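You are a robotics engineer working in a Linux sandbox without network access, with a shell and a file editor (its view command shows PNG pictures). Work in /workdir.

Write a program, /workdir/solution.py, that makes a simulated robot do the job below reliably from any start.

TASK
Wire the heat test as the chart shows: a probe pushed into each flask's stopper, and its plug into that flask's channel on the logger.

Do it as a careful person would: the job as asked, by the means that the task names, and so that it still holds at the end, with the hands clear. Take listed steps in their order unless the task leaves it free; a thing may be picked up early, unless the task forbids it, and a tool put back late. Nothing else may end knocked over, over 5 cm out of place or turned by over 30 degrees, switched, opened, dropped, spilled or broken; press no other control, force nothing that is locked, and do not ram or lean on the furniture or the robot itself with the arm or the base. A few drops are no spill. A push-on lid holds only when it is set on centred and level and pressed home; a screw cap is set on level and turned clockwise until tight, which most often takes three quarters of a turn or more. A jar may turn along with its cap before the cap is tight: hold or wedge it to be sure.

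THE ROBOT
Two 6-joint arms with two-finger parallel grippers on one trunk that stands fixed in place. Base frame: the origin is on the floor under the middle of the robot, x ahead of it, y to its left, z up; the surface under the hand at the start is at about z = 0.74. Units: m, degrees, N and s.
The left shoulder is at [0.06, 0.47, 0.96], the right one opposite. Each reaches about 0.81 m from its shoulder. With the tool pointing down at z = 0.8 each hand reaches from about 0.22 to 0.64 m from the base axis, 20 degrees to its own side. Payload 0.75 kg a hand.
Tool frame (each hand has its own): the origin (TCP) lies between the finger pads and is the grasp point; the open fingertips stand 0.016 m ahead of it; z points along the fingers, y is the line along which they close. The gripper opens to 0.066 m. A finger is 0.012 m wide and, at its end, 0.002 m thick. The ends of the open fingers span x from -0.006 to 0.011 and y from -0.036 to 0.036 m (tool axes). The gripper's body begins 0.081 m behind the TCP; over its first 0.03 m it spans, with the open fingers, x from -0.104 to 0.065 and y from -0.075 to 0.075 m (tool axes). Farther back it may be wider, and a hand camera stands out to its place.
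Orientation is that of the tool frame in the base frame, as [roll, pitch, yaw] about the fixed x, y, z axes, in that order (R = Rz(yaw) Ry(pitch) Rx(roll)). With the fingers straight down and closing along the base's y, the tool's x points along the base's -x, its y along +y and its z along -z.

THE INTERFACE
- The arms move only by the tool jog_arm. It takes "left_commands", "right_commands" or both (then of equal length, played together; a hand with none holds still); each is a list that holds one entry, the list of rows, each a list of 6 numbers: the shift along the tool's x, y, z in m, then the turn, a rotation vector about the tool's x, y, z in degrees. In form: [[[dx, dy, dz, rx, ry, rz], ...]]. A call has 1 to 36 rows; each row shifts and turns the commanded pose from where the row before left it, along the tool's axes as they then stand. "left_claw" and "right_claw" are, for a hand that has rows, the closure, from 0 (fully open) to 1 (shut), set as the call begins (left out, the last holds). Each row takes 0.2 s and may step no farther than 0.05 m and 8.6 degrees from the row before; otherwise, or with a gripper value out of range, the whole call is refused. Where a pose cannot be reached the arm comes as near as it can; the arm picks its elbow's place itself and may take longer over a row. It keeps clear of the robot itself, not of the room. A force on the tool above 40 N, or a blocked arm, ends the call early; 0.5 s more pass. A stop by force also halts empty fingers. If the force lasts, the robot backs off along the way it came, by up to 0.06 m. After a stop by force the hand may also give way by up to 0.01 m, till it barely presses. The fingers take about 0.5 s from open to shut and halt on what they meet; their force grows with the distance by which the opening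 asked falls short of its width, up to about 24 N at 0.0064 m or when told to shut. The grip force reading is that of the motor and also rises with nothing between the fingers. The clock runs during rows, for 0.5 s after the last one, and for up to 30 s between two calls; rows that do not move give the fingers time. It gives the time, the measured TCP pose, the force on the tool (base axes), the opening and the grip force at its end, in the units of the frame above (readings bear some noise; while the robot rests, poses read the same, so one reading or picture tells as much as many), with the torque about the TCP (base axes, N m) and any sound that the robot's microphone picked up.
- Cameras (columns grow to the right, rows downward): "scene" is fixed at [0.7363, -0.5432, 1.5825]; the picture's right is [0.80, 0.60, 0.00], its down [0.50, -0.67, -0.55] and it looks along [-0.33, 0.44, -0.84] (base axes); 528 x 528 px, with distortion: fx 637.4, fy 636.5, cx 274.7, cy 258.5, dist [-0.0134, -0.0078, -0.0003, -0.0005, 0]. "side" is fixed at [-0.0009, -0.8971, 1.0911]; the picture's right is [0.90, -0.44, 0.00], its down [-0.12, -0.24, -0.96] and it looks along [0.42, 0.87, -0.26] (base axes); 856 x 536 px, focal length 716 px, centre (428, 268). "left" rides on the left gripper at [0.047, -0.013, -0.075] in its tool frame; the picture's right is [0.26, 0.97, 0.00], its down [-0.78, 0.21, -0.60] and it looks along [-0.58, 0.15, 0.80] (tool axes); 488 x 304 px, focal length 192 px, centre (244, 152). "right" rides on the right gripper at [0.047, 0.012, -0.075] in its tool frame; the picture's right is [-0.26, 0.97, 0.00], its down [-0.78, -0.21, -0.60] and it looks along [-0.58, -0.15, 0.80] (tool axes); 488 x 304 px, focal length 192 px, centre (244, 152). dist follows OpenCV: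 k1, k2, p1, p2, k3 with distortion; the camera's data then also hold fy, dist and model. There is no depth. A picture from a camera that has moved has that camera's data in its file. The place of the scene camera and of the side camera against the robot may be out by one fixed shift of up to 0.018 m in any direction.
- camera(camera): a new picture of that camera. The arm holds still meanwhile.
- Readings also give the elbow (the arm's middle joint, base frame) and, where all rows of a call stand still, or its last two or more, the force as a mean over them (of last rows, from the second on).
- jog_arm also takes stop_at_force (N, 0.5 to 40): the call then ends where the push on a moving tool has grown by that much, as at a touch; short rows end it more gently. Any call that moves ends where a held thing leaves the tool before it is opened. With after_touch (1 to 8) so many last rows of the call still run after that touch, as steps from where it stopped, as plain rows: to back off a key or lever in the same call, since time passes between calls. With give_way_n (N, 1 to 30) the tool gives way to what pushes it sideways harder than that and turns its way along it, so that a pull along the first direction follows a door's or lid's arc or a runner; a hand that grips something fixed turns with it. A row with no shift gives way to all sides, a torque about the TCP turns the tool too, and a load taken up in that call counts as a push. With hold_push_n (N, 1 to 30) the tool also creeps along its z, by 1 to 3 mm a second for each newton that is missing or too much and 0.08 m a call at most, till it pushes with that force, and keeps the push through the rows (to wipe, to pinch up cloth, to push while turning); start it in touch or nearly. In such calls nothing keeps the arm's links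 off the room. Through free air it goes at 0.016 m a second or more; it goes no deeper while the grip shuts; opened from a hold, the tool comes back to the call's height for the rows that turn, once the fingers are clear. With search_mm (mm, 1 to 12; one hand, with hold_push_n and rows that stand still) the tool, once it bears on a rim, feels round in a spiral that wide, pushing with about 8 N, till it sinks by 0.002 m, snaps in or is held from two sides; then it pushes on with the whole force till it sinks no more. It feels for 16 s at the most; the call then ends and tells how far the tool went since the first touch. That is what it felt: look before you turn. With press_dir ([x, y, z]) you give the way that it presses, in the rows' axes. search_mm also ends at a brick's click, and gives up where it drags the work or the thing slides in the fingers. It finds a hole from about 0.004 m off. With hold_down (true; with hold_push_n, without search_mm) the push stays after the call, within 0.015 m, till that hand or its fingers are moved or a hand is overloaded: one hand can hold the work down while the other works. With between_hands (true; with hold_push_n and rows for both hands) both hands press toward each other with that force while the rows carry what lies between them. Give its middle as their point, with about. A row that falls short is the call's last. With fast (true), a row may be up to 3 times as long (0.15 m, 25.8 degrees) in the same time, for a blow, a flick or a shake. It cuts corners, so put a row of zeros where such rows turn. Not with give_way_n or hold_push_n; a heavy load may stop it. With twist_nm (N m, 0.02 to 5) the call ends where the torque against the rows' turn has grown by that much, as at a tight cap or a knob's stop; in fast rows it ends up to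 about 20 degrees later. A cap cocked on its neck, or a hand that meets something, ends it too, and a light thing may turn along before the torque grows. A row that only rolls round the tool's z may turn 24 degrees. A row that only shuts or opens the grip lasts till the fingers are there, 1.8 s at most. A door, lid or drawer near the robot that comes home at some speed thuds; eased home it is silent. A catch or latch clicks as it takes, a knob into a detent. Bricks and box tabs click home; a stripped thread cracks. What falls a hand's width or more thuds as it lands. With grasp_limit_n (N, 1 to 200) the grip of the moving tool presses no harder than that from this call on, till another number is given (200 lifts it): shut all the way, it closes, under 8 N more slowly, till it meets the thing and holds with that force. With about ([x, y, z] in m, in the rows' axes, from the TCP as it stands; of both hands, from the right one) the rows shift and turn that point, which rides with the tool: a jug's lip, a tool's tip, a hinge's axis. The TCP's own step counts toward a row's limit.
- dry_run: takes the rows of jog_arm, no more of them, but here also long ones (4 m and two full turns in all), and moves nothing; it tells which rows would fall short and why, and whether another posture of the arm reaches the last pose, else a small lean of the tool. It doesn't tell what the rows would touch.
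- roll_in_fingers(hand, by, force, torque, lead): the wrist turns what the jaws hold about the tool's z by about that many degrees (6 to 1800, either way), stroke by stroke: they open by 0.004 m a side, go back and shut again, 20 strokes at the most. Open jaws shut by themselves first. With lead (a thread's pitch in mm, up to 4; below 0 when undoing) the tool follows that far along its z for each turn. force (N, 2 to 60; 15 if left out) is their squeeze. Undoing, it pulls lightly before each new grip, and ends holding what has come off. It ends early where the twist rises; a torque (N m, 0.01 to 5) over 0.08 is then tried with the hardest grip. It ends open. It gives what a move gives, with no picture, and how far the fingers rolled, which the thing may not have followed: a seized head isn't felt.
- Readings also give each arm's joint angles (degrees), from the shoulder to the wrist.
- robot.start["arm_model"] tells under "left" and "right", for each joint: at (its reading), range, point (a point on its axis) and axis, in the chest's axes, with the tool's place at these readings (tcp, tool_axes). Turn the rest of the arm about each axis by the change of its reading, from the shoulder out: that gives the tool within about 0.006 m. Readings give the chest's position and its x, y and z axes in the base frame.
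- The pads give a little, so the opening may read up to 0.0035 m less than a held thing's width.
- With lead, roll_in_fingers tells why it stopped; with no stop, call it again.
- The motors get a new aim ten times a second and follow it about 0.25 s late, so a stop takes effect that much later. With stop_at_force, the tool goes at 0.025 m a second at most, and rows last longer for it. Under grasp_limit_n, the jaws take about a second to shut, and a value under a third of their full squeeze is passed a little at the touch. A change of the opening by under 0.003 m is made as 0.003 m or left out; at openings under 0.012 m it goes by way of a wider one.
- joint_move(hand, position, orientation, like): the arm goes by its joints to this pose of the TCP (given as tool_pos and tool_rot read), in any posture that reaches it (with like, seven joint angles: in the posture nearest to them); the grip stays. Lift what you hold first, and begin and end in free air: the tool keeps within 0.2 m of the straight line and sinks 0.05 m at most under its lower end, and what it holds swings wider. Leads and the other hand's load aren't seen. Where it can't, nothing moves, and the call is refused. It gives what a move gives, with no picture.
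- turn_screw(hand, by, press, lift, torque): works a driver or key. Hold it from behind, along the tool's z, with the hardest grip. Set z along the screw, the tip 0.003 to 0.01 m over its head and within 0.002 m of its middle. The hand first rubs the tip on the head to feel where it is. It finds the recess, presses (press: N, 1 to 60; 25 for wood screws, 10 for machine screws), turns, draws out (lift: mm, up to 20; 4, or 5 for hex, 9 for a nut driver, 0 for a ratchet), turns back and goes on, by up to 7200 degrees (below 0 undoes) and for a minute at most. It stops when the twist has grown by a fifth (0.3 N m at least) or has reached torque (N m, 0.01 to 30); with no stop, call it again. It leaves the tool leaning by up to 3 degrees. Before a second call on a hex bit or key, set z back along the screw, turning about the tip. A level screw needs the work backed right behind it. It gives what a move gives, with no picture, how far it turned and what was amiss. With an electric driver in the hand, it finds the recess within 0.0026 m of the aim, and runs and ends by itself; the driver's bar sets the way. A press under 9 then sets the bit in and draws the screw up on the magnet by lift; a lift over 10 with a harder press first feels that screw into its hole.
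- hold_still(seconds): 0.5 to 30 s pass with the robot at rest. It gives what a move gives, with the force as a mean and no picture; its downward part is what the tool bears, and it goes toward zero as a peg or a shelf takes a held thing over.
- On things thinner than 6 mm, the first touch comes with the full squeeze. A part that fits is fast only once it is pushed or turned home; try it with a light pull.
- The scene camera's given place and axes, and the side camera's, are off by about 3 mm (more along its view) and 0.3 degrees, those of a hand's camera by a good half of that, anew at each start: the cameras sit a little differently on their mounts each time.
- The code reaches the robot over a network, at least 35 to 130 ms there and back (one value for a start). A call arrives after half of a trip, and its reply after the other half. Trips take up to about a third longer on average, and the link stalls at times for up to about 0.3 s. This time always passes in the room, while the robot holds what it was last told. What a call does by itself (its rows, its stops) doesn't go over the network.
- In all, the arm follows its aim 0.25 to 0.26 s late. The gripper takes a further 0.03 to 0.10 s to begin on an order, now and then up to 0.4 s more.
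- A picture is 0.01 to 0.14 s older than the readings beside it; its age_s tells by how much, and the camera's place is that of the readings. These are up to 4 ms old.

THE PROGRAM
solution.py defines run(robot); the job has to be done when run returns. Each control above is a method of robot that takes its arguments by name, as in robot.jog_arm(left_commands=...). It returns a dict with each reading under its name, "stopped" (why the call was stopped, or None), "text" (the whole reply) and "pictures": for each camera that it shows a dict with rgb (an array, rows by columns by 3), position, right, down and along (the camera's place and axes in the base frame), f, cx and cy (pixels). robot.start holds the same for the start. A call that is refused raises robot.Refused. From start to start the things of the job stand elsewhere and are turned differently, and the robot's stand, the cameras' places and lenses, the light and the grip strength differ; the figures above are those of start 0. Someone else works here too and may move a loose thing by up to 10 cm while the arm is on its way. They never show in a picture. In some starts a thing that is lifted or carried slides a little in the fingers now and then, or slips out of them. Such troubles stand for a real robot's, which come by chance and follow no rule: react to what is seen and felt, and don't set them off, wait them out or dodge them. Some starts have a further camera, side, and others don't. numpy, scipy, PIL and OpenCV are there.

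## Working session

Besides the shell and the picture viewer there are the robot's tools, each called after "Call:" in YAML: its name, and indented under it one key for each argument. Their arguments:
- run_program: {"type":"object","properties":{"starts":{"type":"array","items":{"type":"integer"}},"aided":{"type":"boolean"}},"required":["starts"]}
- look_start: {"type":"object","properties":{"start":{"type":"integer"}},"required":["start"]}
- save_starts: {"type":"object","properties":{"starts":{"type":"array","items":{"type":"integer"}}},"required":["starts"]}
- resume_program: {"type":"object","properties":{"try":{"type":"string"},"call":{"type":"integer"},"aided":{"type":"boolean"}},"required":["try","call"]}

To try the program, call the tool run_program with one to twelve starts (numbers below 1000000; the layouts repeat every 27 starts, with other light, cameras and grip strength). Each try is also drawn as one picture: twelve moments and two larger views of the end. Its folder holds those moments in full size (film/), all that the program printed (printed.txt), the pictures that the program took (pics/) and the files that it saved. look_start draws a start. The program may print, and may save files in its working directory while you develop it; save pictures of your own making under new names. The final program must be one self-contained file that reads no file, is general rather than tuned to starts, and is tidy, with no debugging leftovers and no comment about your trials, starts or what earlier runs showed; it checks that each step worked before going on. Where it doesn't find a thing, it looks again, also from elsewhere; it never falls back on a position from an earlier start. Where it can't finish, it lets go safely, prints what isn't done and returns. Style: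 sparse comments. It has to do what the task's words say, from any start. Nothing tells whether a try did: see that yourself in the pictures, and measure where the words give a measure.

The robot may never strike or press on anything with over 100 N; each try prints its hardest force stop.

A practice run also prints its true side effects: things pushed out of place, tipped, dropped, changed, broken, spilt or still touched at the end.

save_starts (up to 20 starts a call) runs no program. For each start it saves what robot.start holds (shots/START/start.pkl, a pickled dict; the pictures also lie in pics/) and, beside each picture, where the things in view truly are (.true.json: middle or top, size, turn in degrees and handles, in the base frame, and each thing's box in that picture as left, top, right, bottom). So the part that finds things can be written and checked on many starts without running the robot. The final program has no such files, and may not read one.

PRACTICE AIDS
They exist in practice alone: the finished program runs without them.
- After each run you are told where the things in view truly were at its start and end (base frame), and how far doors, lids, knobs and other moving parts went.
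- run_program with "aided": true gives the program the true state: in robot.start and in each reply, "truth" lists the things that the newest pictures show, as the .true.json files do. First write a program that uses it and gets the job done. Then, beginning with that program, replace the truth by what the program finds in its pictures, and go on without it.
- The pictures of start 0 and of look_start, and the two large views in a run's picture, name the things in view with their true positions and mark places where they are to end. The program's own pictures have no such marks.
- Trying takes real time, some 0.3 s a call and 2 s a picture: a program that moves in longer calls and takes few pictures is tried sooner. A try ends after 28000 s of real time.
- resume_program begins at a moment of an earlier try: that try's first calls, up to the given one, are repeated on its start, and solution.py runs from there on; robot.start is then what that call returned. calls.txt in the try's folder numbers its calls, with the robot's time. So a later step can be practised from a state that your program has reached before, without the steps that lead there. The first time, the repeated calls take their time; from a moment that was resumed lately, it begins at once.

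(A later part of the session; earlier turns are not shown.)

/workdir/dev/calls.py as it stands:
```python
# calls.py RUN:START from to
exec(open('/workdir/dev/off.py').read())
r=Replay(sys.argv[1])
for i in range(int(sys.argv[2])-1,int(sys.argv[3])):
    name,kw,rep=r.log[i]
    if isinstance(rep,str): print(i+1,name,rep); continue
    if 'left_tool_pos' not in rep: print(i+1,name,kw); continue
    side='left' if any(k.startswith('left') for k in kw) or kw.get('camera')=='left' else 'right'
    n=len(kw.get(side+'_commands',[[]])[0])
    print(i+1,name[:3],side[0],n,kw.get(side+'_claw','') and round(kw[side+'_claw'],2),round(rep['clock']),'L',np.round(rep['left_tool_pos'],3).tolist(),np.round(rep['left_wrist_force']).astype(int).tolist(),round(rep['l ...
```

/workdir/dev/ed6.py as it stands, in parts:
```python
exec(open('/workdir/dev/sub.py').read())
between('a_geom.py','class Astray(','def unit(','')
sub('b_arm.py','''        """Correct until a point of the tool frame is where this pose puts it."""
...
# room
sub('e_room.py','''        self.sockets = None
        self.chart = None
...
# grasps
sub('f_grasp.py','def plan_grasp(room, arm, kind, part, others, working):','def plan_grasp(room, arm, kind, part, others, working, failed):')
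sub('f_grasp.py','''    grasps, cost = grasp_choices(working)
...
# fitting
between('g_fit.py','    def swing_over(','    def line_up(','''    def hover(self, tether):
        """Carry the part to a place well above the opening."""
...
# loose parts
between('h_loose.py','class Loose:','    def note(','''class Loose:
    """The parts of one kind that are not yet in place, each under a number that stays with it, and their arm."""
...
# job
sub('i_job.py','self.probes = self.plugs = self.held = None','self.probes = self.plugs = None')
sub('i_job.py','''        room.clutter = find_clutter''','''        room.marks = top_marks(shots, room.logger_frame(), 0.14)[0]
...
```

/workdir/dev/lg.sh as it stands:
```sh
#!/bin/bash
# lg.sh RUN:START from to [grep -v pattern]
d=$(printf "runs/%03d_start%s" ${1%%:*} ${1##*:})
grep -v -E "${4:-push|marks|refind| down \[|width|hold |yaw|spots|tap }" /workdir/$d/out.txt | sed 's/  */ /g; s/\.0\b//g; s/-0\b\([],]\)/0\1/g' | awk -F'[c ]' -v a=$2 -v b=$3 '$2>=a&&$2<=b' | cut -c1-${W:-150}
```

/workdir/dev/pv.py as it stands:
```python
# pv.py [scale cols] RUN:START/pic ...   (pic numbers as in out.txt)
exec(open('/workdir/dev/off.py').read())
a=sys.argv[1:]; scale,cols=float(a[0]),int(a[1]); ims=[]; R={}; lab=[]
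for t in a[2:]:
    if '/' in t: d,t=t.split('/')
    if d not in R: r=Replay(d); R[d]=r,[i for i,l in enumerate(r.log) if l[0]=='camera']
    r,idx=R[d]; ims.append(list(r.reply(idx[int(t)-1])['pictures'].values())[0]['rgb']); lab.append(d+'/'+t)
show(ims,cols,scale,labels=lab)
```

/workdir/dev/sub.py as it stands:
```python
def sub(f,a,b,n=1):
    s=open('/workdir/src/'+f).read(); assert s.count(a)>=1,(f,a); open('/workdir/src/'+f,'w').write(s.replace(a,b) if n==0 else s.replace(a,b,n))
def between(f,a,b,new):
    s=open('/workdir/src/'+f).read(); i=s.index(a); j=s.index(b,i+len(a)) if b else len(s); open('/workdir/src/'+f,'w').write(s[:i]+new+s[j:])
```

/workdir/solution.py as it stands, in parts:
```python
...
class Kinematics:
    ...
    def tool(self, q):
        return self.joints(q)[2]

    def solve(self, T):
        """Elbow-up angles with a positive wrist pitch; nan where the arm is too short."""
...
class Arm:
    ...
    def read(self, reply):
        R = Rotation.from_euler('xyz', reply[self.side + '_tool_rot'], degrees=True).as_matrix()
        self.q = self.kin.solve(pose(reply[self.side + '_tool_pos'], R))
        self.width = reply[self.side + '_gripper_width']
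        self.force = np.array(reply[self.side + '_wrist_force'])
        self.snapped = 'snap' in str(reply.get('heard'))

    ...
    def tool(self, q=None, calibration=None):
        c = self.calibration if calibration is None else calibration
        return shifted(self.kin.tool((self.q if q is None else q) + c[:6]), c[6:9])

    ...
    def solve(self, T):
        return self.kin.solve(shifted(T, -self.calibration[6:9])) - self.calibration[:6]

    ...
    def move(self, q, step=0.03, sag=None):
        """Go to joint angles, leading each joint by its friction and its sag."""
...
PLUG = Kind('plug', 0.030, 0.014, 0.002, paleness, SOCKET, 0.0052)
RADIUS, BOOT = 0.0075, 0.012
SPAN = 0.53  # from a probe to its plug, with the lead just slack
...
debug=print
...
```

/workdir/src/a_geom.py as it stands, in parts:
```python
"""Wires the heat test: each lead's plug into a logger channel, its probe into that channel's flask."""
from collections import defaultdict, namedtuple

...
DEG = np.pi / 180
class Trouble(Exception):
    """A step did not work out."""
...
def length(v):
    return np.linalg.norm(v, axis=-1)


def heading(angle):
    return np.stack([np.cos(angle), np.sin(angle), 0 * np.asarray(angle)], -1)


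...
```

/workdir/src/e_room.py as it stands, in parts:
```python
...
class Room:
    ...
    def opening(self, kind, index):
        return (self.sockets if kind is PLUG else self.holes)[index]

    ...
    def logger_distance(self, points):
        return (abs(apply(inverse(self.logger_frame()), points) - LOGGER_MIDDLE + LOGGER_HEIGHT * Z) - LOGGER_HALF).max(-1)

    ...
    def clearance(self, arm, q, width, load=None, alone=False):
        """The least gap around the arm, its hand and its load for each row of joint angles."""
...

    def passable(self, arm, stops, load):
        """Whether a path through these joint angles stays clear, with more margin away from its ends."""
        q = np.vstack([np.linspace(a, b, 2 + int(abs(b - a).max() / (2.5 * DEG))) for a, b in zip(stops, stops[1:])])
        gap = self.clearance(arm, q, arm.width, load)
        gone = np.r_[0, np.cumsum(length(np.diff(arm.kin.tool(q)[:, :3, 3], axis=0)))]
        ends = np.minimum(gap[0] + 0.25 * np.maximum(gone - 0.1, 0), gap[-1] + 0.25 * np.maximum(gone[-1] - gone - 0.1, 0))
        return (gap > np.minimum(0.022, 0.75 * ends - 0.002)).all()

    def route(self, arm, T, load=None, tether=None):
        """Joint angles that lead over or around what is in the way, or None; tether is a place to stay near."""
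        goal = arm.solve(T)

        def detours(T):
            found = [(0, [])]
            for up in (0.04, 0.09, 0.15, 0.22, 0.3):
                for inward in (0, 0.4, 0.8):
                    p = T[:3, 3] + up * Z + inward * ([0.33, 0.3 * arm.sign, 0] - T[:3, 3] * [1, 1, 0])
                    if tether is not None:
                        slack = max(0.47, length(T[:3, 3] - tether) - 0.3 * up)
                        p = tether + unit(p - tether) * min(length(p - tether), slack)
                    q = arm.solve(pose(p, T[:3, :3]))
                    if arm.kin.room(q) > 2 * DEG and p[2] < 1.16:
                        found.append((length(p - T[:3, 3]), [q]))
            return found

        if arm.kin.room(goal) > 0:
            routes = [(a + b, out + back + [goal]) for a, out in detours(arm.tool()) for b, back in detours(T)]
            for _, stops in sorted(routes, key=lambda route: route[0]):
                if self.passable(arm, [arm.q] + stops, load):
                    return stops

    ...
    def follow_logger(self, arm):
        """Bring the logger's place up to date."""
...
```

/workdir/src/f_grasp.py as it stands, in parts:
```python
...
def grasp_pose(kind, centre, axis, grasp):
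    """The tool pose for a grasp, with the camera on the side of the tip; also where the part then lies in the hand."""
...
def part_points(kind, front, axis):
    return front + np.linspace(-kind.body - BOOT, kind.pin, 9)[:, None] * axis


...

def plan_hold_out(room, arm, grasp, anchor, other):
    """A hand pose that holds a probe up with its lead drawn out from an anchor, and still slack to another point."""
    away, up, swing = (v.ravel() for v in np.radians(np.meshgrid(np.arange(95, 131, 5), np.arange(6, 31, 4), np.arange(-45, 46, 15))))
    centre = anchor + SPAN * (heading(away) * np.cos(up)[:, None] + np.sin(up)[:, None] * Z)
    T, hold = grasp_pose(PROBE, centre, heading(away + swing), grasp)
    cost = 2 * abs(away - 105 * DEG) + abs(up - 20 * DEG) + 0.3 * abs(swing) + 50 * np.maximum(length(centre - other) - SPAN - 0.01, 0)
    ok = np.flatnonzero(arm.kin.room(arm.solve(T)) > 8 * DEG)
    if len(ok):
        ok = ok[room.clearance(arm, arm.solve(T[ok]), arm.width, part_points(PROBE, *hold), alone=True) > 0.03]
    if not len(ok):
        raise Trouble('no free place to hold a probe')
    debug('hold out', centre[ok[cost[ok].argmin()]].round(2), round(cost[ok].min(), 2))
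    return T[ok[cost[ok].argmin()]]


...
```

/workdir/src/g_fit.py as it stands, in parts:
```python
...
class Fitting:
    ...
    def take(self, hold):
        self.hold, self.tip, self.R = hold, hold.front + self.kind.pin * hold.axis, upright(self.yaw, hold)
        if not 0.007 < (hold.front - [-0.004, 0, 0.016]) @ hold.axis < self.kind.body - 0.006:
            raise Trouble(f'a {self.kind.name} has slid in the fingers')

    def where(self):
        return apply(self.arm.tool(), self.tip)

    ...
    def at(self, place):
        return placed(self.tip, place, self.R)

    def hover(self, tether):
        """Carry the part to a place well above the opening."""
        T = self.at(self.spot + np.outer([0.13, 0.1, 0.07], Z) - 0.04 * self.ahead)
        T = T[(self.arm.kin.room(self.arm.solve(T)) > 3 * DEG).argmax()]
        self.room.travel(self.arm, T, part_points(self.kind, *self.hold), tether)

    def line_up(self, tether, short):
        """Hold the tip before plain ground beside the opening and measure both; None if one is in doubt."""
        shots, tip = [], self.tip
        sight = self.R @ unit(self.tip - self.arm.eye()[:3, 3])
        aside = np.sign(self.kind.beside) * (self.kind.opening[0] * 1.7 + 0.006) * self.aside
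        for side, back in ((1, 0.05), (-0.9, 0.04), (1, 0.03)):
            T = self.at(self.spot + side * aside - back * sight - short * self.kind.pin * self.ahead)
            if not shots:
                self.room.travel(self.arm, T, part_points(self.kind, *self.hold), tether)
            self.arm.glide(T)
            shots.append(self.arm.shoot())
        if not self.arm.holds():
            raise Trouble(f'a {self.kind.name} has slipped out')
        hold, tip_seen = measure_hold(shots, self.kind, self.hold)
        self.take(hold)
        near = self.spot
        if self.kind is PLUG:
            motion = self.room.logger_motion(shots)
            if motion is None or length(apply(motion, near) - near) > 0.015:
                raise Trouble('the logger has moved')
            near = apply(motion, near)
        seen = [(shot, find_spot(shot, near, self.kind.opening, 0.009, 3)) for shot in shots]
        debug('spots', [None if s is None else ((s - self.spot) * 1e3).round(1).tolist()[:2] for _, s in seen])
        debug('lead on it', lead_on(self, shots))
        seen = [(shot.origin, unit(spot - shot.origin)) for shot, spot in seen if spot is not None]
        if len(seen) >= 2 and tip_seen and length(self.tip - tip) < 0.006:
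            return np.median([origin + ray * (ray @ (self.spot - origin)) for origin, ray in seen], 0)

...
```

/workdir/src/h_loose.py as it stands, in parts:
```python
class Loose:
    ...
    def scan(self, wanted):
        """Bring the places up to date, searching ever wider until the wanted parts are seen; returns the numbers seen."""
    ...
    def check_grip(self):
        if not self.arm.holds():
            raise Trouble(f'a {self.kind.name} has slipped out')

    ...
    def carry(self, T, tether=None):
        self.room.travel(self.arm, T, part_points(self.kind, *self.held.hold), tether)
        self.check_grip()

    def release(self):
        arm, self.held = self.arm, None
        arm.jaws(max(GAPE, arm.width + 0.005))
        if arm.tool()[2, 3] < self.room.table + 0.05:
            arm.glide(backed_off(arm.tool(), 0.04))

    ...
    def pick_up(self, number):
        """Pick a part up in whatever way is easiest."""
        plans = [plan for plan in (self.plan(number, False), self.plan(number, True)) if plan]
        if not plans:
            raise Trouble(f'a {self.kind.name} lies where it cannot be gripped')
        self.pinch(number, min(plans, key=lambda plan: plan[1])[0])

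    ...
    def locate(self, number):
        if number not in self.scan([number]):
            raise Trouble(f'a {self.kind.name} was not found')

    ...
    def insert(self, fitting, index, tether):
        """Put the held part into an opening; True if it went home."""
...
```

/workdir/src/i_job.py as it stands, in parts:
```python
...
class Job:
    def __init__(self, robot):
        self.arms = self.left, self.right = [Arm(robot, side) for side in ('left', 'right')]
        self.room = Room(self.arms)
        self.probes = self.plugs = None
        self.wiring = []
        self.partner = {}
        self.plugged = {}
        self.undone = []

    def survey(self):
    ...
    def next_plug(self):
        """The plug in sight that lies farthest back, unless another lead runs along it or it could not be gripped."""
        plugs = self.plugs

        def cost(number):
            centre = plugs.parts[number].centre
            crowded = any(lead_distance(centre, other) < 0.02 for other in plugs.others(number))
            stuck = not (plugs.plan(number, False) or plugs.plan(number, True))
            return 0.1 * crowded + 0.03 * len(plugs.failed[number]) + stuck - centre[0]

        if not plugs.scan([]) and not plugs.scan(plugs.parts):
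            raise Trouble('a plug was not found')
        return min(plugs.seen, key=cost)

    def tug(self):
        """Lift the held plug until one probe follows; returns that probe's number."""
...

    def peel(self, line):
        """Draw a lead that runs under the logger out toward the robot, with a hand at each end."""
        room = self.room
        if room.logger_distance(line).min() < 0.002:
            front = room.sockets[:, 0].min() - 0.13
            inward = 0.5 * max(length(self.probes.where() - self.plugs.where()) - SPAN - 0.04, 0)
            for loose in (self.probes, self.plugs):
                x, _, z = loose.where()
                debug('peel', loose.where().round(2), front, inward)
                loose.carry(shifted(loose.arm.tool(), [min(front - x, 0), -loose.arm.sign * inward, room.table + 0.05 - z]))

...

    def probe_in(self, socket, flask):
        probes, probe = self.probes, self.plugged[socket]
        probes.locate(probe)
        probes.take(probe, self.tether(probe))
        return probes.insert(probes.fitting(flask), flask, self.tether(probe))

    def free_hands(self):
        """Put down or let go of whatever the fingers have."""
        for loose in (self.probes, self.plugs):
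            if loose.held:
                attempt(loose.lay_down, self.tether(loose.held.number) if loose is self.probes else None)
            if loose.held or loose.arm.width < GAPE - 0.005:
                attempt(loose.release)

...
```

View /workdir/v/a.png

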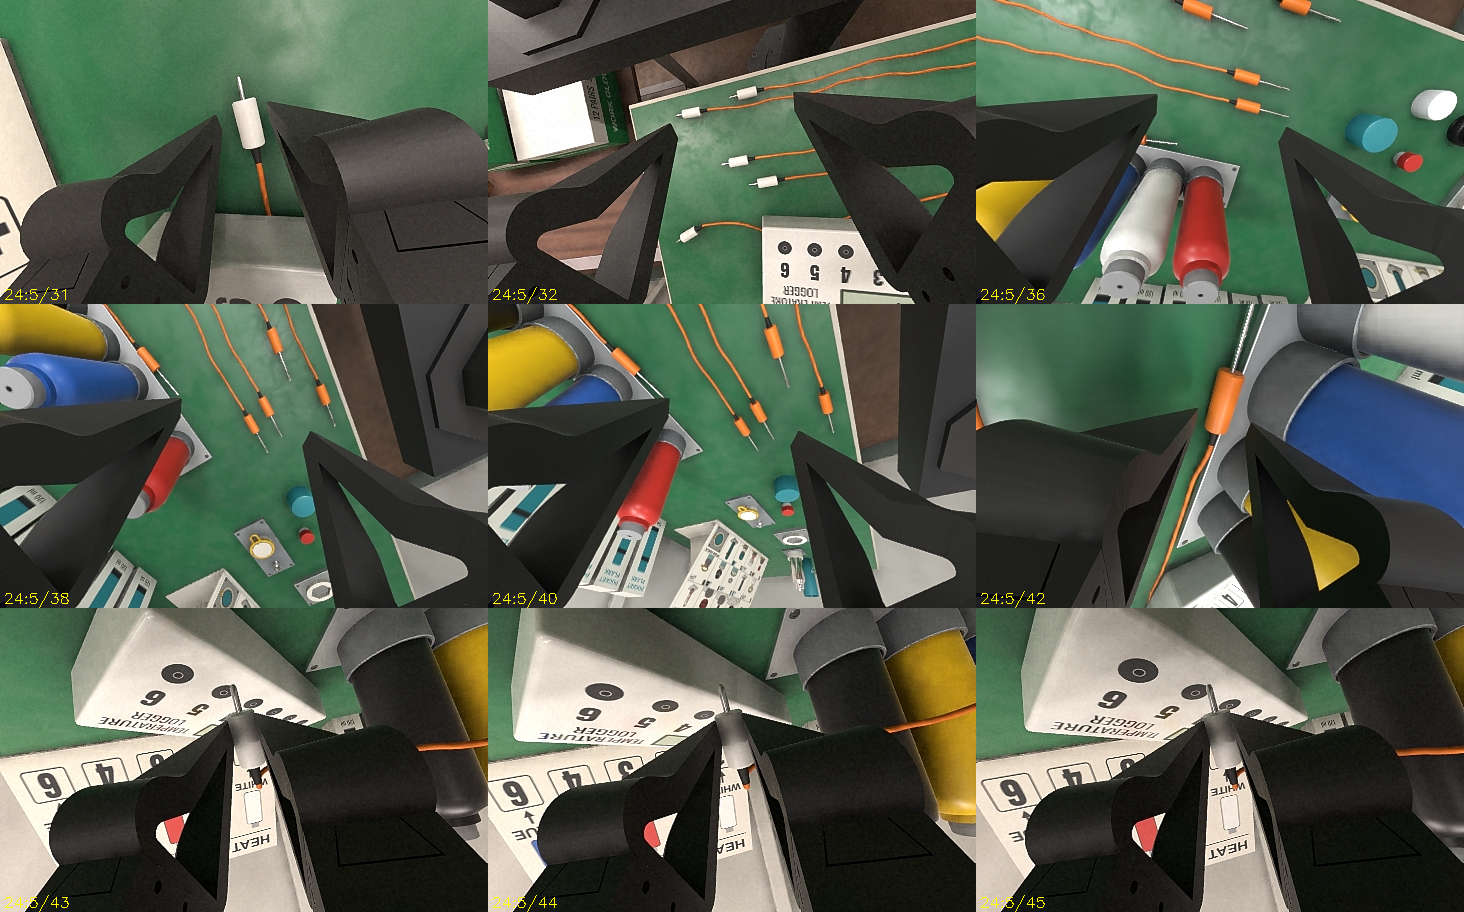

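```bash
cd /workdir && dev/lg.sh 24:5 290 900 'push|chamfer|tap|aim|marks|pin |hold \[|refind|down \[|width|spots|lead on|mouth|scan|logger 0|plans|== grasp' | cut -c1-120; echo; dev/lg.sh 24:7 56 420 'push|chamfer|tap|aim|marks|pin |hold \[|refind|down \[|width|spots|lead on|mouth|^.{12}\[\['
```

```text
[c295 p87] Trying again with the plug for socket 1: the opening for a plug is out of reach.
[c295 p87] lay plug 4 [ 0.46 -0.38] [-0.5 -0.87] True
[c319 p93] yaw 35 slack [9.] gap [0.0085]
[c332 p96] peel [0.45 0.13 0.76] 0.35577508389987966 0
[c333 p96] peel [ 0.46 -0.38 0.8 ] 0.35577508389987966 0
[c336 p96] hold out [0.47 0.49 0.99] 0.03
[c411 p112] Trying again with the plug for socket 2: a pose is out of reach of the right arm.
[c411 p112] lay probe 3 [0.48 0.48] [0.87 0.5 ] 0.5
[c417 p112] lay plug 4 [ 0.46 -0.38] [-0.5 -0.87] True
[c448 p119] yaw 30 slack [11.] gap [0.0102]
[c459 p122] peel [0.46 0.16 0.76] 0.35577508389987966 0
[c460 p122] peel [ 0.46 -0.36 0.8 ] 0.35577508389987966 0
[c461 p122] Trying again with the plug for socket 2: the right arm was stopped (stopped in row 6 (right hand): the held 
[c461 p122] lay probe 3 [0.42 0.14] [0.5 0.87] 0.51
[c466 p122] Going on although a plug has slipped out.
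[c487 p128] lay plug 4 [ 0.48 -0.34] [ 0.26 -0.97] True
[c506 p132] yaw 30 slack [12.] gap [0.0116]
[c519 p135] peel [0.41 0.16 0.76] 0.3532721520517457 0
[c520 p135] peel [ 0.48 -0.34 0.8 ] 0.3532721520517457 0
[c522 p135] hold out [0.47 0.49 0.99] 0.03
[c573 p140] seat True 0.8
[c573 p140] lay probe 3 [0.32 0.16] [-0.5 0.87] 0.33
[c599 p146] partner {4: 3, 1: 4}
[c601 p147] yaw 15 slack [17.] gap [0.0122]
[c615 p150] hold out [0.44 0.47 1. ] 0.03
[c664 p155] seat True 0.3
[c664 p155] lay probe 4 [0.4 0.44] [0. 1.] 0.5
[c691 p161] partner {4: 3, 1: 4, 0: 2}
[c693 p162] yaw 10 slack [22.] gap [0.0126]
[c707 p165] hold out [0.41 0.44 1. ] 0.03
[c754 p170] seat True 0.5
[c754 p170] lay probe 2 [0.34 0.4 ] [0. 1.] 0.49
[c780 p176] partner {4: 3, 1: 4, 0: 2, 2: 0}
[c782 p177] yaw 0 slack [30.] gap [0.0119]
[c796 p180] hold out [0.35 0.4 0.99] 0.03
[c836 p185] seat True 0
[c836 p185] lay probe 0 [0.3 0.26] [0. 1.] 0.41
[c843 p185] Not done: the plug for socket 1.

[c56 p26] calibration 7181 3477 0.15298508962385082 
[c56 p26] [[ 0.2994 -0.1229 -0.2382 -1.7454 -0.9037 2.3523 0.0117 0.1684 0.0481 -0.3323 0.1567 3.8664 0.0111 0.0667 0.0692]
[c56 p26] socket row 0.50250536
[c56 p26] holes [0.18, 0.179, 0.179, 0.174, 0.133, 0.09, 0.08, 0.072]
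[c56 p26] chart [0.97 0.94 0.96 0.96 0.99] 0.26 0.32
[c56 p26] table 0.7424406443673814 wiring [[0, 1, 2, 3, 5], [3, 1, 4, 0, 2]] [[[0.229, 0.378], [0.267, 0.448], [0.314, 0.434], [0.374, 0.407], [0.36, 
[c58 p27] scan probe 1 looks; {0: [0, 0], 1: [0, 0], 2: [-1, 0], 3: [-1, 0], 4: [0, -1]} 5
[c60 p28] logger 0.81 [0. 0.] 0
[c64 p30] scan plug 2 looks; {0: [0, -2], 1: [-1, -6], 2: [0, -2], 3: [0, -1], 4: [0, -3]} 5
[c64 p30] plans 16 8
[c64 p30] == grasp plug 0 [ 0.3476 -0.2411] [-0.04 -1. ] [41. 0. 0.]
[c76 p33] scan probe 1 looks; {0: [0, 0], 1: [0, 0], 2: [0, 0], 3: [1, -25], 4: [1, 0]} 5
[c76 p33] partner {0: 3}
[c78 p34] yaw 20 slack [20.] gap [0.0122]
[c80 p35] scan probe 1 looks; {0: [0, 0], 1: [0, 0], 2: [0, 0], 3: [0, -1], 4: [0, 0]} 5
[c80 p35] == grasp probe 3 [0.3739 0.381 ] [0.04 1. ] [41. 0. 0.]
[c92 p37] hold out [0.34 0.53 1. ] 0.03
[c102 p40] logger 0.65 [0. 0.] 0
[c173 p42] seat False 6
[c194 p43] seat True -0.3
[c194 p43] lay probe 3 [0.36 0.5 ] [0. 1.] 0.48
[c203 p44] scan probe 1 looks; {0: [0, 0], 1: [0, 0], 2: [0, 0], 3: [-2, 6], 4: [-1, 1]} 5
[c205 p45] logger 0.79 [0. 0.] 0
[c209 p47] scan plug 2 looks; {1: [2, -1], 2: [1, 0], 3: [0, 0], 4: [0, 0]} 4
[c209 p47] plans 4 6
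[c209 p47] == grasp plug 1 [ 0.287 -0.3362] [-0.19 -0.98] [41. 0. 0.]
[c221 p50] scan probe 1 looks; {0: [0, 0], 1: [0, 0], 2: [-11, -22], 3: [1, 0], 4: [-3, -30]} 5
[c224 p51] scan probe 1 looks; {0: [0, 0], 1: [0, 0], 2: [-20, -35], 3: [-3, 4], 4: [-4, -37]} 5
[c227 p52] scan probe 1 looks; {0: [0, 0], 1: [0, 0], 2: [0, -1], 3: [0, 0], 4: [0, -17]} 5
[c227 p52] partner {0: 3, 1: 4}
[c229 p53] yaw 15 slack [24.] gap [0.0107]
[c231 p54] scan probe 1 looks; {0: [0, 0], 1: [0, 0], 2: [0, 2], 3: [0, 0], 4: [-6, -8]} 5
[c231 p54] == grasp probe 4 [0.3459 0.1934] [0.2 0.98] [41. 0. 0.]
[c242 p56] Trying again with the plug for socket 2: no free way for the right hand.
[c242 p56] lay probe 4 [0.34 0.12] [0.26 0.97] 0.53
[c247 p56] lay plug 1 [ 0.28 -0.32] [-0.26 -0.97] True
[c255 p57] scan probe 1 looks; {0: [0, 0], 1: [0, 1], 2: [-3, -10], 3: [0, 1], 4: [2, 2]} 5
[c258 p58] logger 0.78 [0. 0.] 0
[c262 p60] scan plug 2 looks; {1: [-6, -12], 2: [40, -43], 3: [1, 0], 4: [0, 0]} 4
[c262 p60] plans 4 6
[c262 p60] == grasp plug 2 [ 0.3618 -0.255 ] [-0.03 -1. ] [41. 0. 0.]
[c276 p63] scan probe 1 looks; {0: [0, 0], 1: [0, 0], 2: [-1, -14], 3: [0, 0], 4: [-5, 3]} 5
[c276 p63] partner {0: 3, 1: 4, 2: 2}
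[c278 p64] yaw 15 slack [24.] gap [0.0105]
[c280 p65] scan probe 1 looks; {0: [0, 0], 1: [0, 0], 2: [0, 0], 3: [0, 0], 4: [0, 0]} 5
[c280 p65] == grasp probe 2 [0.2791 0.3539] [-0.12 0.99] [41. 0. 0.]
[c291 p67] hold out [0.34 0.49 1. ] 0.03
[c300 p70] logger 0.59 [0. 0.] 0
[c356 p72] seat True 0
[c356 p72] lay probe 2 [0.3 0.48] [0. 1.] 0.51
[c364 p73] scan probe 1 looks; {0: [0, 0], 1: [3, 0], 2: [-5, 6], 3: [0, 0], 4: [-3, 3]} 5
[c367 p74] logger 0.78 [0. 0.] 0
[c373 p77] scan plug 3 looks; {1: [153, 242], 3: [1, 0], 4: [0, 2]} 3
[c373 p77] plans 30 43
[c373 p77] == grasp plug 1 [ 0.4268 -0.0905] [ 0.64 -0.77] [41. -8. 6.]
[c384 p80] yaw 10 slack [27.] gap [0.008]
[c386 p81] scan probe 1 looks; {0: [0, 0], 1: [0, 0], 2: [0, 0], 3: [0, 0], 4: [1, -1]} 5
[c386 p81] == grasp probe 4 [0.3357 0.1272] [0.71 0.7 ] [41. 0. 0.]
[c387 p81] Trying again with the plug for socket 3: no free way for the left hand.
[c387 p81] lay plug 1 [ 0.4 -0.12] [ 0.71 -0.71] True
[c395 p82] scan probe 1 looks; {0: [0, 0], 1: [0, 0], 2: [0, 0], 3: [0, 0], 4: [1, 0]} 5
[c399 p83] logger 0.76 [2. 0.] 0
[c401 p84] scan plug 1 looks; {1: [4, -1], 3: [0, -2], 4: [0, -4]} 3
[c401 p84] plans 25 15
[c401 p84] == grasp plug 1 [ 0.4035 -0.1214] [ 0.14 -0.99] [41. -8. 0.]
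[c413 p87] yaw 10 slack [27.] gap [0.0087]
[c415 p88] scan probe 1 looks; {0: [-1, 1], 1: [-1, 1], 2: [-1, 1], 3: [0, 1], 4: [0, 0]} 5
[c415 p88] == grasp probe 4 [0.3363 0.1262] [0.71 0.7 ] [20. 0. 0.]
[c416 p88] Trying again with the plug for socket 3: no free way for the left hand.
[c416 p88] lay plug 1 [ 0.4 -0.12] [ 0.5 -0.87] True
```

View /workdir/runs/024_start7/film.png

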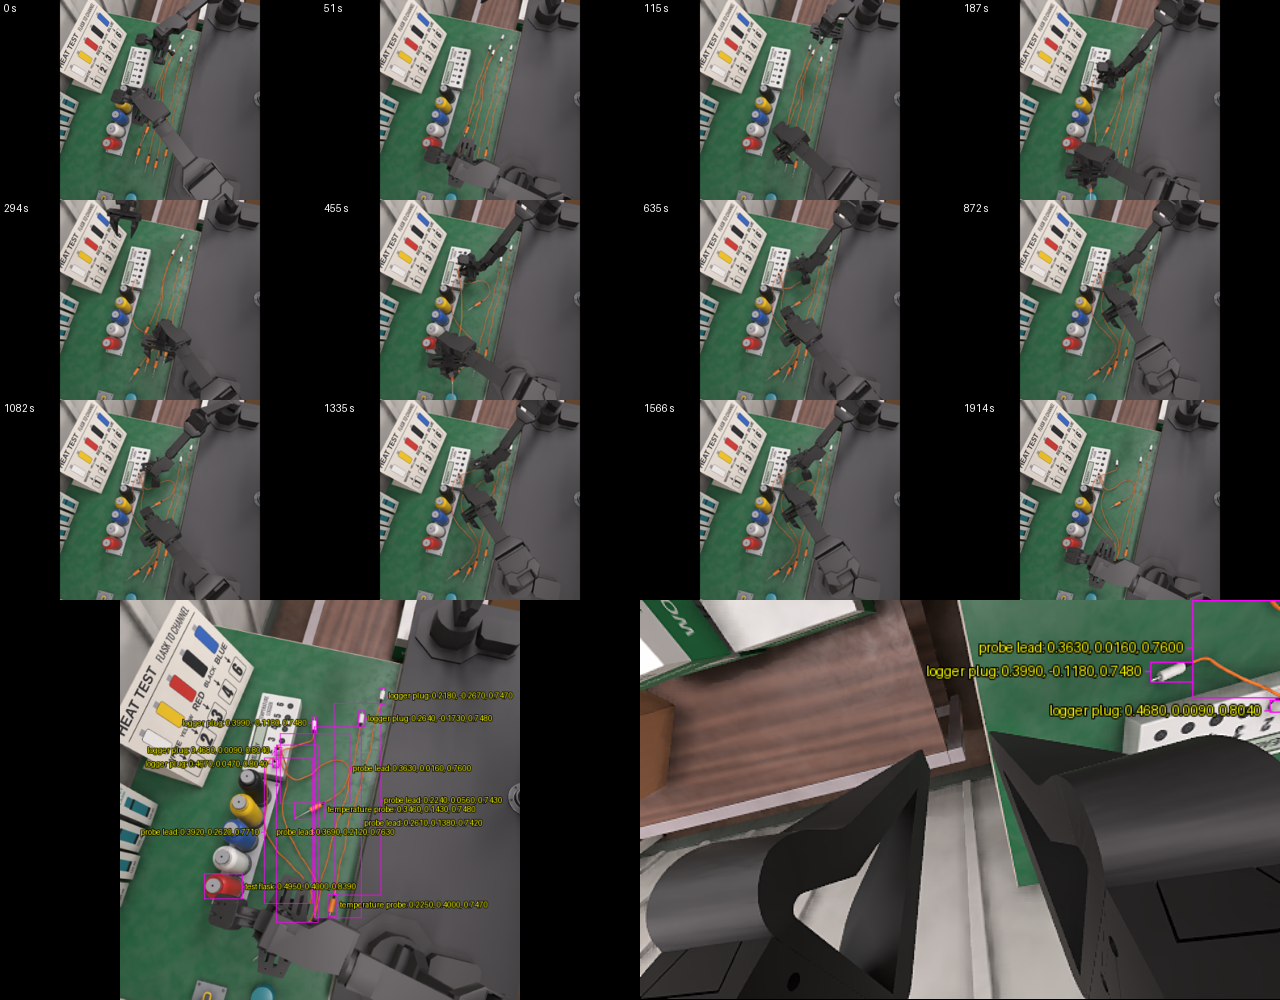

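```bash
cd /workdir && python3 dev/calls.py 24:5 455 468 | cut -c1-330; python3 dev/pv.py 0.8 4 24:5/119 120 121 122 123 124 125 126;  dev/lg.sh 24:1 56 600 'push|chamfer|tap|aim|marks|pin |hold \[|refind|down \[|width|spots|lead on|mouth|^.{12}\[\[|logger 0|plans|yaw'
```

```text
455 camera {'camera': 'left'}
456 jog l 2  731 L [0.458, 0.158, 0.762] [-2, 3, 2] 26.6 R [0.454, -0.357, 0.806] [3, 2, -3] 13.4  
457 jog l 3  732 L [0.459, 0.156, 0.761] [-6, 4, 14] 26.0 R [0.454, -0.357, 0.806] [3, 2, -2] 13.4  
458 jog l 4 1.0 734 L [0.459, 0.155, 0.76] [-1, -1, 7] 12.6 R [0.454, -0.357, 0.806] [2, 2, -2] 13.4  
459 jog l 4  735 L [0.459, 0.156, 0.773] [0, 0, -5] 12.6 R [0.454, -0.357, 0.806] [2, 2, -1] 13.4  
460 jog l 6  737 L [0.378, 0.162, 0.81] [21, -11, -4] 12.6 R [0.448, -0.337, 0.806] [1, 9, -4] 13.4  
461 jog r 6  740 L [0.354, 0.152, 0.804] [0, -1, 0] 12.6 R [0.349, -0.358, 0.79] [1, 1, 0] 0.0  stopped in row 6 (right hand): the held thing left the tool; the commanded pose is now the measured one
462 jog l 21  746 L [0.408, 0.14, 0.786] [-5, 3, 2] 12.6 R [0.349, -0.358, 0.79] [2, 1, 0] 0.0  
463 jog l 3  747 L [0.418, 0.144, 0.769] [-4, 3, 2] 12.6 R [0.348, -0.358, 0.79] [2, 1, 0] 0.0  
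464 jog l 3  748 L [0.42, 0.143, 0.758] [-4, 3, 3] 12.6 R [0.348, -0.358, 0.79] [0, 0, 0] 0.0  
465 jog l 4 0.59 750 L [0.422, 0.142, 0.759] [2, -1, 1] 26.6 R [0.349, -0.358, 0.79] [-1, 1, -1] 0.0  
466 jog l 5  752 L [0.417, 0.145, 0.795] [5, -4, -3] 26.6 R [0.349, -0.358, 0.79] [0, 1, 1] 0.0  
467 jog r 4 0.59 754 L [0.417, 0.145, 0.795] [6, -4, -4] 26.6 R [0.348, -0.358, 0.79] [-1, -1, 0] 26.9  
468 jog l 4 0.0 756 L [0.416, 0.146, 0.795] [-2, 2, 0] 65.8 R [0.349, -0.358, 0.79] [-3, 0, 0] 26.9  
[c56 p26] calibration 4367 2244 0.1969989916322599 
[c56 p26] [[-0.6296 0.5012 -0.1973 1.1584 0.6125 0.9269 -0.0394 0.1036 0.0064 -0.2837 0.6498 0.1812 -0.0912 0.0273 0.0319]
[c56 p26] socket row 0.50083923
[c56 p26] holes [0.175, 0.174, 0.173, 0.167, 0.163, 0.08, 0.079, 0.068]
[c56 p26] chart [0.98 0.97 0.98 0.98 0.99] 0.19 0.36
[c56 p26] table 0.7392409456364328 wiring [[0, 1, 2, 3, 5], [3, 1, 4, 0, 2]] [[[0.274, 0.34], [0.313, 0.354], [0.382, 0.226], [0.354, 0.366], [0.48, 0
[c58 p27] scan probe 1 looks; {0: [2, -1], 1: [2, -1], 2: [1, -1], 3: [1, -1], 4: [1, 0]} 5
[c64 p30] scan plug 2 looks; {0: [2, -7], 1: [1, -8], 2: [2, -6], 3: [0, -5], 4: [2, -3]} 5
[c64 p30] == grasp plug 4 [ 0.4293 -0.2415] [-0.09 -1. ] [ 38. -21. 0.]
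[c78 p33] scan probe 1 looks; {0: [0, 0], 1: [0, 0], 2: [0, 0], 3: [0, 0], 4: [-1, -29]} 5
[c78 p33] partner {4: 4}
[c82 p35] scan probe 1 looks; {0: [-1, 0], 1: [-1, 0], 2: [-1, 0], 3: [-1, 0], 4: [0, -2]} 5
[c82 p35] == grasp probe 4 [0.4797 0.3779] [0.09 1. ] [-20. 10. 12.]
[c93 p37] hold out [0.36 0.44 1. ] 0.03
[c137 p42] seat True 1
[c137 p42] lay probe 4 [0.44 0.44] [0.26 0.97] 0.49
[c146 p43] scan probe 1 looks; {0: [1, 1], 1: [1, 1], 2: [2, 1], 3: [1, 1], 4: [9, 5]} 5
[c151 p45] scan plug 1 looks; {0: [0, 3], 1: [0, 3], 2: [0, 3], 3: [0, -2]} 4
[c151 p45] == grasp plug 3 [ 0.3226 -0.4026] [-0.13 -0.99] [41. 0. 0.]
[c165 p48] scan probe 1 looks; {0: [-1, -1], 1: [-1, -1], 2: [-6, -26], 3: [-1, -1], 4: [-1, -2]} 5
[c165 p48] partner {4: 4, 3: 2}
[c169 p50] scan probe 1 looks; {0: [0, 1], 1: [0, 0], 2: [0, 1], 3: [0, 1], 4: [0, 0]} 5
[c169 p50] == grasp probe 2 [0.3761 0.2 ] [0.08 1. ] [41. 0. 0.]
[c180 p52] hold out [0.36 0.41 1. ] 0.03
[c233 p57] seat True 1.3
[c233 p57] lay probe 2 [0.4 0.32] [0. 1.] 0.42
[c243 p59] scan probe 2 looks; {0: [0, 0], 1: [0, 0], 2: [-3, 2], 3: [-1, 0], 4: [-128, 24]} 5
[c248 p61] scan plug 1 looks; {0: [2, -2], 1: [0, 0], 2: [0, -1]} 3
[c248 p61] == grasp plug 0 [ 0.3526 -0.2881] [-0.04 -1. ] [41. 0. 0.]
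[c260 p64] scan probe 1 looks; {0: [-1, 0], 1: [-1, 0], 2: [-1, 0], 3: [-1, -26], 4: [-3, -1]} 5
[c260 p64] partner {4: 4, 3: 2, 0: 3}
[c264 p66] scan probe 1 looks; {0: [0, -1], 1: [0, -1], 2: [0, 0], 3: [0, -1], 4: [1, 0]} 5
[c264 p66] == grasp probe 3 [0.3519 0.3388] [0.04 1. ] [41. 0. 0.]
[c276 p68] hold out [0.36 0.37 1. ] 0.03
[c318 p73] seat True 0.8
[c318 p73] lay probe 3 [0.36 0.36] [0.26 0.97] 0.5
[c328 p75] scan probe 2 looks; {0: [1, 0], 1: [0, 0], 2: [12, 48], 3: [-4, 8], 4: [71, -9]} 5
[c333 p77] scan plug 1 looks; {1: [0, 1], 2: [0, 1]} 2
[c333 p77] == grasp plug 2 [ 0.3102 -0.2745] [-0.03 -1. ] [41. 0. 0.]
[c349 p81] scan probe 2 looks; {0: [0, 0], 1: [2, -29], 2: [1, 1], 3: [-7, 5], 4: [1, 1]} 5
[c349 p81] partner {4: 4, 3: 2, 0: 3, 2: 1}
[c355 p84] scan probe 2 looks; {0: [0, 1], 1: [0, -1], 2: [0, -1], 3: [0, -1], 4: [0, -1]} 5
[c355 p84] == grasp probe 1 [0.3154 0.3229] [-0.09 1. ] [41. 0. 0.]
[c365 p86] hold out [0.36 0.33 0.99] 0.03
[c413 p91] seat True -0.8
[c413 p91] lay probe 1 [0.3 0.32] [0. 1.] 0.52
[c423 p93] scan probe 2 looks; {0: [0, -1], 1: [-7, 0], 2: [-1, 1], 3: [-3, 1], 4: [-4, 0]} 5
[c428 p95] scan plug 1 looks; {1: [0, 1]} 1
[c428 p95] == grasp plug 1 [ 0.2741 -0.3114] [ 0.01 -1. ] [41. 0. 0.]
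[c437 p97] partner {4: 4, 3: 2, 0: 3, 2: 1, 1: 0}
[c443 p100] scan probe 2 looks; {0: [3, -7], 1: [-1, 1], 2: [0, 0], 3: [0, 0], 4: [0, -1]} 5
[c443 p100] == grasp probe 0 [0.2772 0.3325] [-0.11 0.99] [20. 0. 0.]
[c453 p102] hold out [0.21 0.18 1. ] 0.73
[c498 p107] seat True 0.8
[c498 p107] lay probe 0 [0.38 0.26] [-0.26 0.97] 0.51
[c505 p107] All leads are wired as the chart shows.
```

View /workdir/v/a.png

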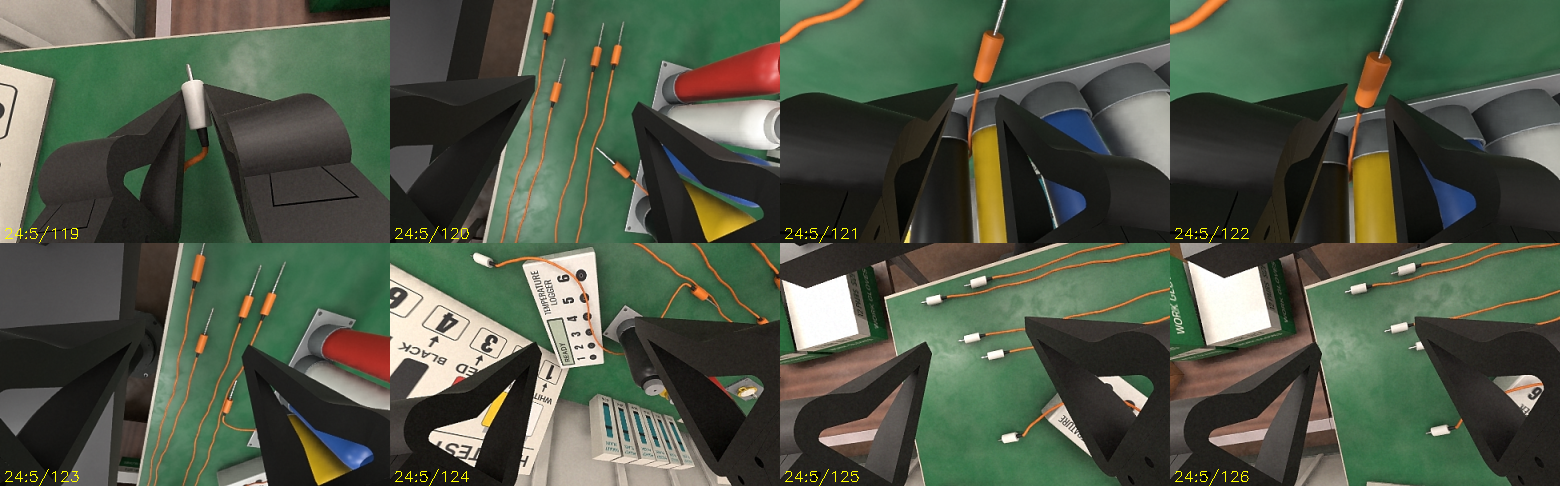

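```bash
cd /workdir && cat dev/sub.py && cat > dev/ed7.py <<'E'
exec(open('/workdir/dev/sub.py').read())
sub('e_room.py','def passable(self, arm, stops, load):','def passable(self, arm, stops, load, alone):')
sub('e_room.py','gap = self.clearance(arm, q, arm.width, load)\n','gap = self.clearance(arm, q, arm.width, load, alone)\n')
sub('e_room.py','def route(self, arm, T, load=None, tether=None):','def route(self, arm, T, load=None, tether=None, alone=False):')
sub('e_room.py','self.passable(arm, [arm.q] + stops, load)','self.passable(arm, [arm.q] + stops, load, alone)')
between('g_fit.py','    def hover(self, tether):','    def line_up(','''    def hovering(self):
        """A pose well above the opening."""
        T = self.at(self.spot + np.outer([0.13, 0.1, 0.07], Z) - 0.04 * self.ahead)
        return T[(self.arm.kin.room(self.arm.solve(T)) > 3 * DEG).argmax()]

''')
sub('f_grasp.py','''def plan_hold_out(room, arm, grasp, anchor, other):
    """A hand pose that holds a probe up with its lead drawn out from an anchor, and still slack to another point."""''','''def plan_hold_out(room, arm, grasp, anchor):
    """A hand pose that holds a probe up with its lead drawn out from an anchor."""''')
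sub('f_grasp.py',''' + 0.3 * abs(swing) + 50 * np.maximum(length(centre - other) - SPAN - 0.01, 0)''',''' + 0.3 * abs(swing)''')
sub('h_loose.py','''    def release(self):''','''    def outward(self, centre):
        """The hand pose that holds the part at a place, with its tip to the hand's own side."""
        T = grasp_pose(self.kind, np.array(centre), heading(self.arm.sign * np.radians([90, 75, 60, 45])), self.held.grasp)[0]
        return T[(self.arm.kin.room(self.arm.solve(T)) > 8 * DEG).argmax()]

    def way(self, T):
        """Joint angles, some centimetres apart, that carry the held part to a pose if the other hand makes room."""
        arm, steps = self.arm, [self.arm.q]
        stops = self.room.route(arm, T, part_points(self.kind, *self.held.hold), alone=True)
        if not stops:
            raise Trouble(f'no free way for a {self.kind.name}')
        for q in stops:
            far = length(arm.tool(q)[:3, 3] - arm.tool(steps[-1])[:3, 3])
            steps += list(np.linspace(steps[-1], q, 2 + int(far / 0.06))[1:])
        return steps[1:]

    def release(self):''')
between('i_job.py','    def peel(self, line):','    def probe_in(','''    def carry_lead(self, probe_pose, plug_pose):
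        """Carry both ends of a lead in turns, the probe going ahead as far as the lead allows."""
        probe_way, plug_way = self.probes.way(probe_pose), self.plugs.way(plug_pose)
        while probe_way or plug_way:
            slack = probe_way and length(self.left.tool(probe_way[0])[:3, 3] - self.right.tool()[:3, 3]) < SPAN + 0.01
            loose, way = (self.probes, probe_way) if slack or not plug_way else (self.plugs, plug_way)
            loose.arm.move(way.pop(0), 0.022)
            debug('  carry', loose.kind.name, loose.where().round(2), round(length(self.probes.where() - self.plugs.where()), 2), loose.arm.force)
            loose.check_grip()
            if length(loose.arm.force[:2]) > 20:
                raise Trouble('a lead has caught on something')

    def peel(self, line):
        """Draw a lead that runs under the logger out toward the robot."""
        room = self.room
        if room.logger_distance(line).min() < 0.002:
            x, z = max(room.sockets[:, 0].min() - 0.22, 0.27), room.table + 0.06
            y = (self.probes.where() + self.plugs.where())[1] / 2
            debug('peel', x, y)
            self.carry_lead(*(loose.outward([x, y + loose.arm.sign * (SPAN + 0.03) / 2, z]) for loose in (self.probes, self.plugs)))

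    def plug_in(self, socket):
        """Take a lead by both ends; the probe is held out, so that the lead hangs clear of the logger."""
        room, probes, plugs = self.room, self.probes, self.plugs
        probes.scan(probes.parts)
        room.follow_logger(self.right)
        plug = self.next_plug()
        self.tries[plug] += 1
        plugs.take(plug)
        if plug not in self.partner:
            self.partner[plug] = self.tug()
            debug('partner', self.partner)
        probe, fitting = self.partner[plug], plugs.fitting(socket)
        aside = probes.parts[probe].centre[1] - 0.48
        if plugs.where()[1] > aside + 0.03:
            plugs.carry(plugs.outward([0.34, aside, room.table + 0.08]))
        probes.locate(probe)
        probes.pick_up(probe)
        if plug not in self.lifted:
            self.peel(np.linspace(plugs.parts[plug].centre, probes.parts[probe].centre))
            self.lifted.add(plug)
        anchor = fitting.spot + (PLUG.body + BOOT) * Z
        self.carry_lead(plan_hold_out(room, self.left, probes.held.grasp, anchor), fitting.hovering())
        home = plugs.insert(fitting, socket, probes.where())
        self.plugged[socket] = probe
        self.free_hands()
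        return home

''')
sub('i_job.py','''        self.plugged = {}
''','''        self.plugged = {}
        self.tries, self.lifted = Counter(), set()
''')
sub('i_job.py','0.03 * len(plugs.failed[number])','0.04 * self.tries[number]')
sub('i_job.py','or it could not be gripped."""','or it has given trouble."""')
sub('a_geom.py','import defaultdict,','import Counter, defaultdict,')
E
python3 dev/ed7.py && python3 build.py dev dev/e8.py && python3 -c "import ast;ast.parse(open('solution.py').read())"; grep -n "axis\[..., 1\]\|centre + axis" src/f_grasp.py
```

```text
def sub(f,a,b,n=1):
    s=open('/workdir/src/'+f).read(); assert s.count(a)>=1,(f,a); open('/workdir/src/'+f,'w').write(s.replace(a,b) if n==0 else s.replace(a,b,n))
def between(f,a,b,new):
    s=open('/workdir/src/'+f).read(); i=s.index(a); j=s.index(b,i+len(a)) if b else len(s); open('/workdir/src/'+f,'w').write(s[:i]+new+s[j:])
15:    R = aimed(np.arctan2(axis[..., 1], axis[..., 0]) + np.pi + skew, -tilt, bank)
20:    T = pose(centre + axis * (kind.body / 2 - setback) - (R @ pinch[..., None])[..., 0], R)
```

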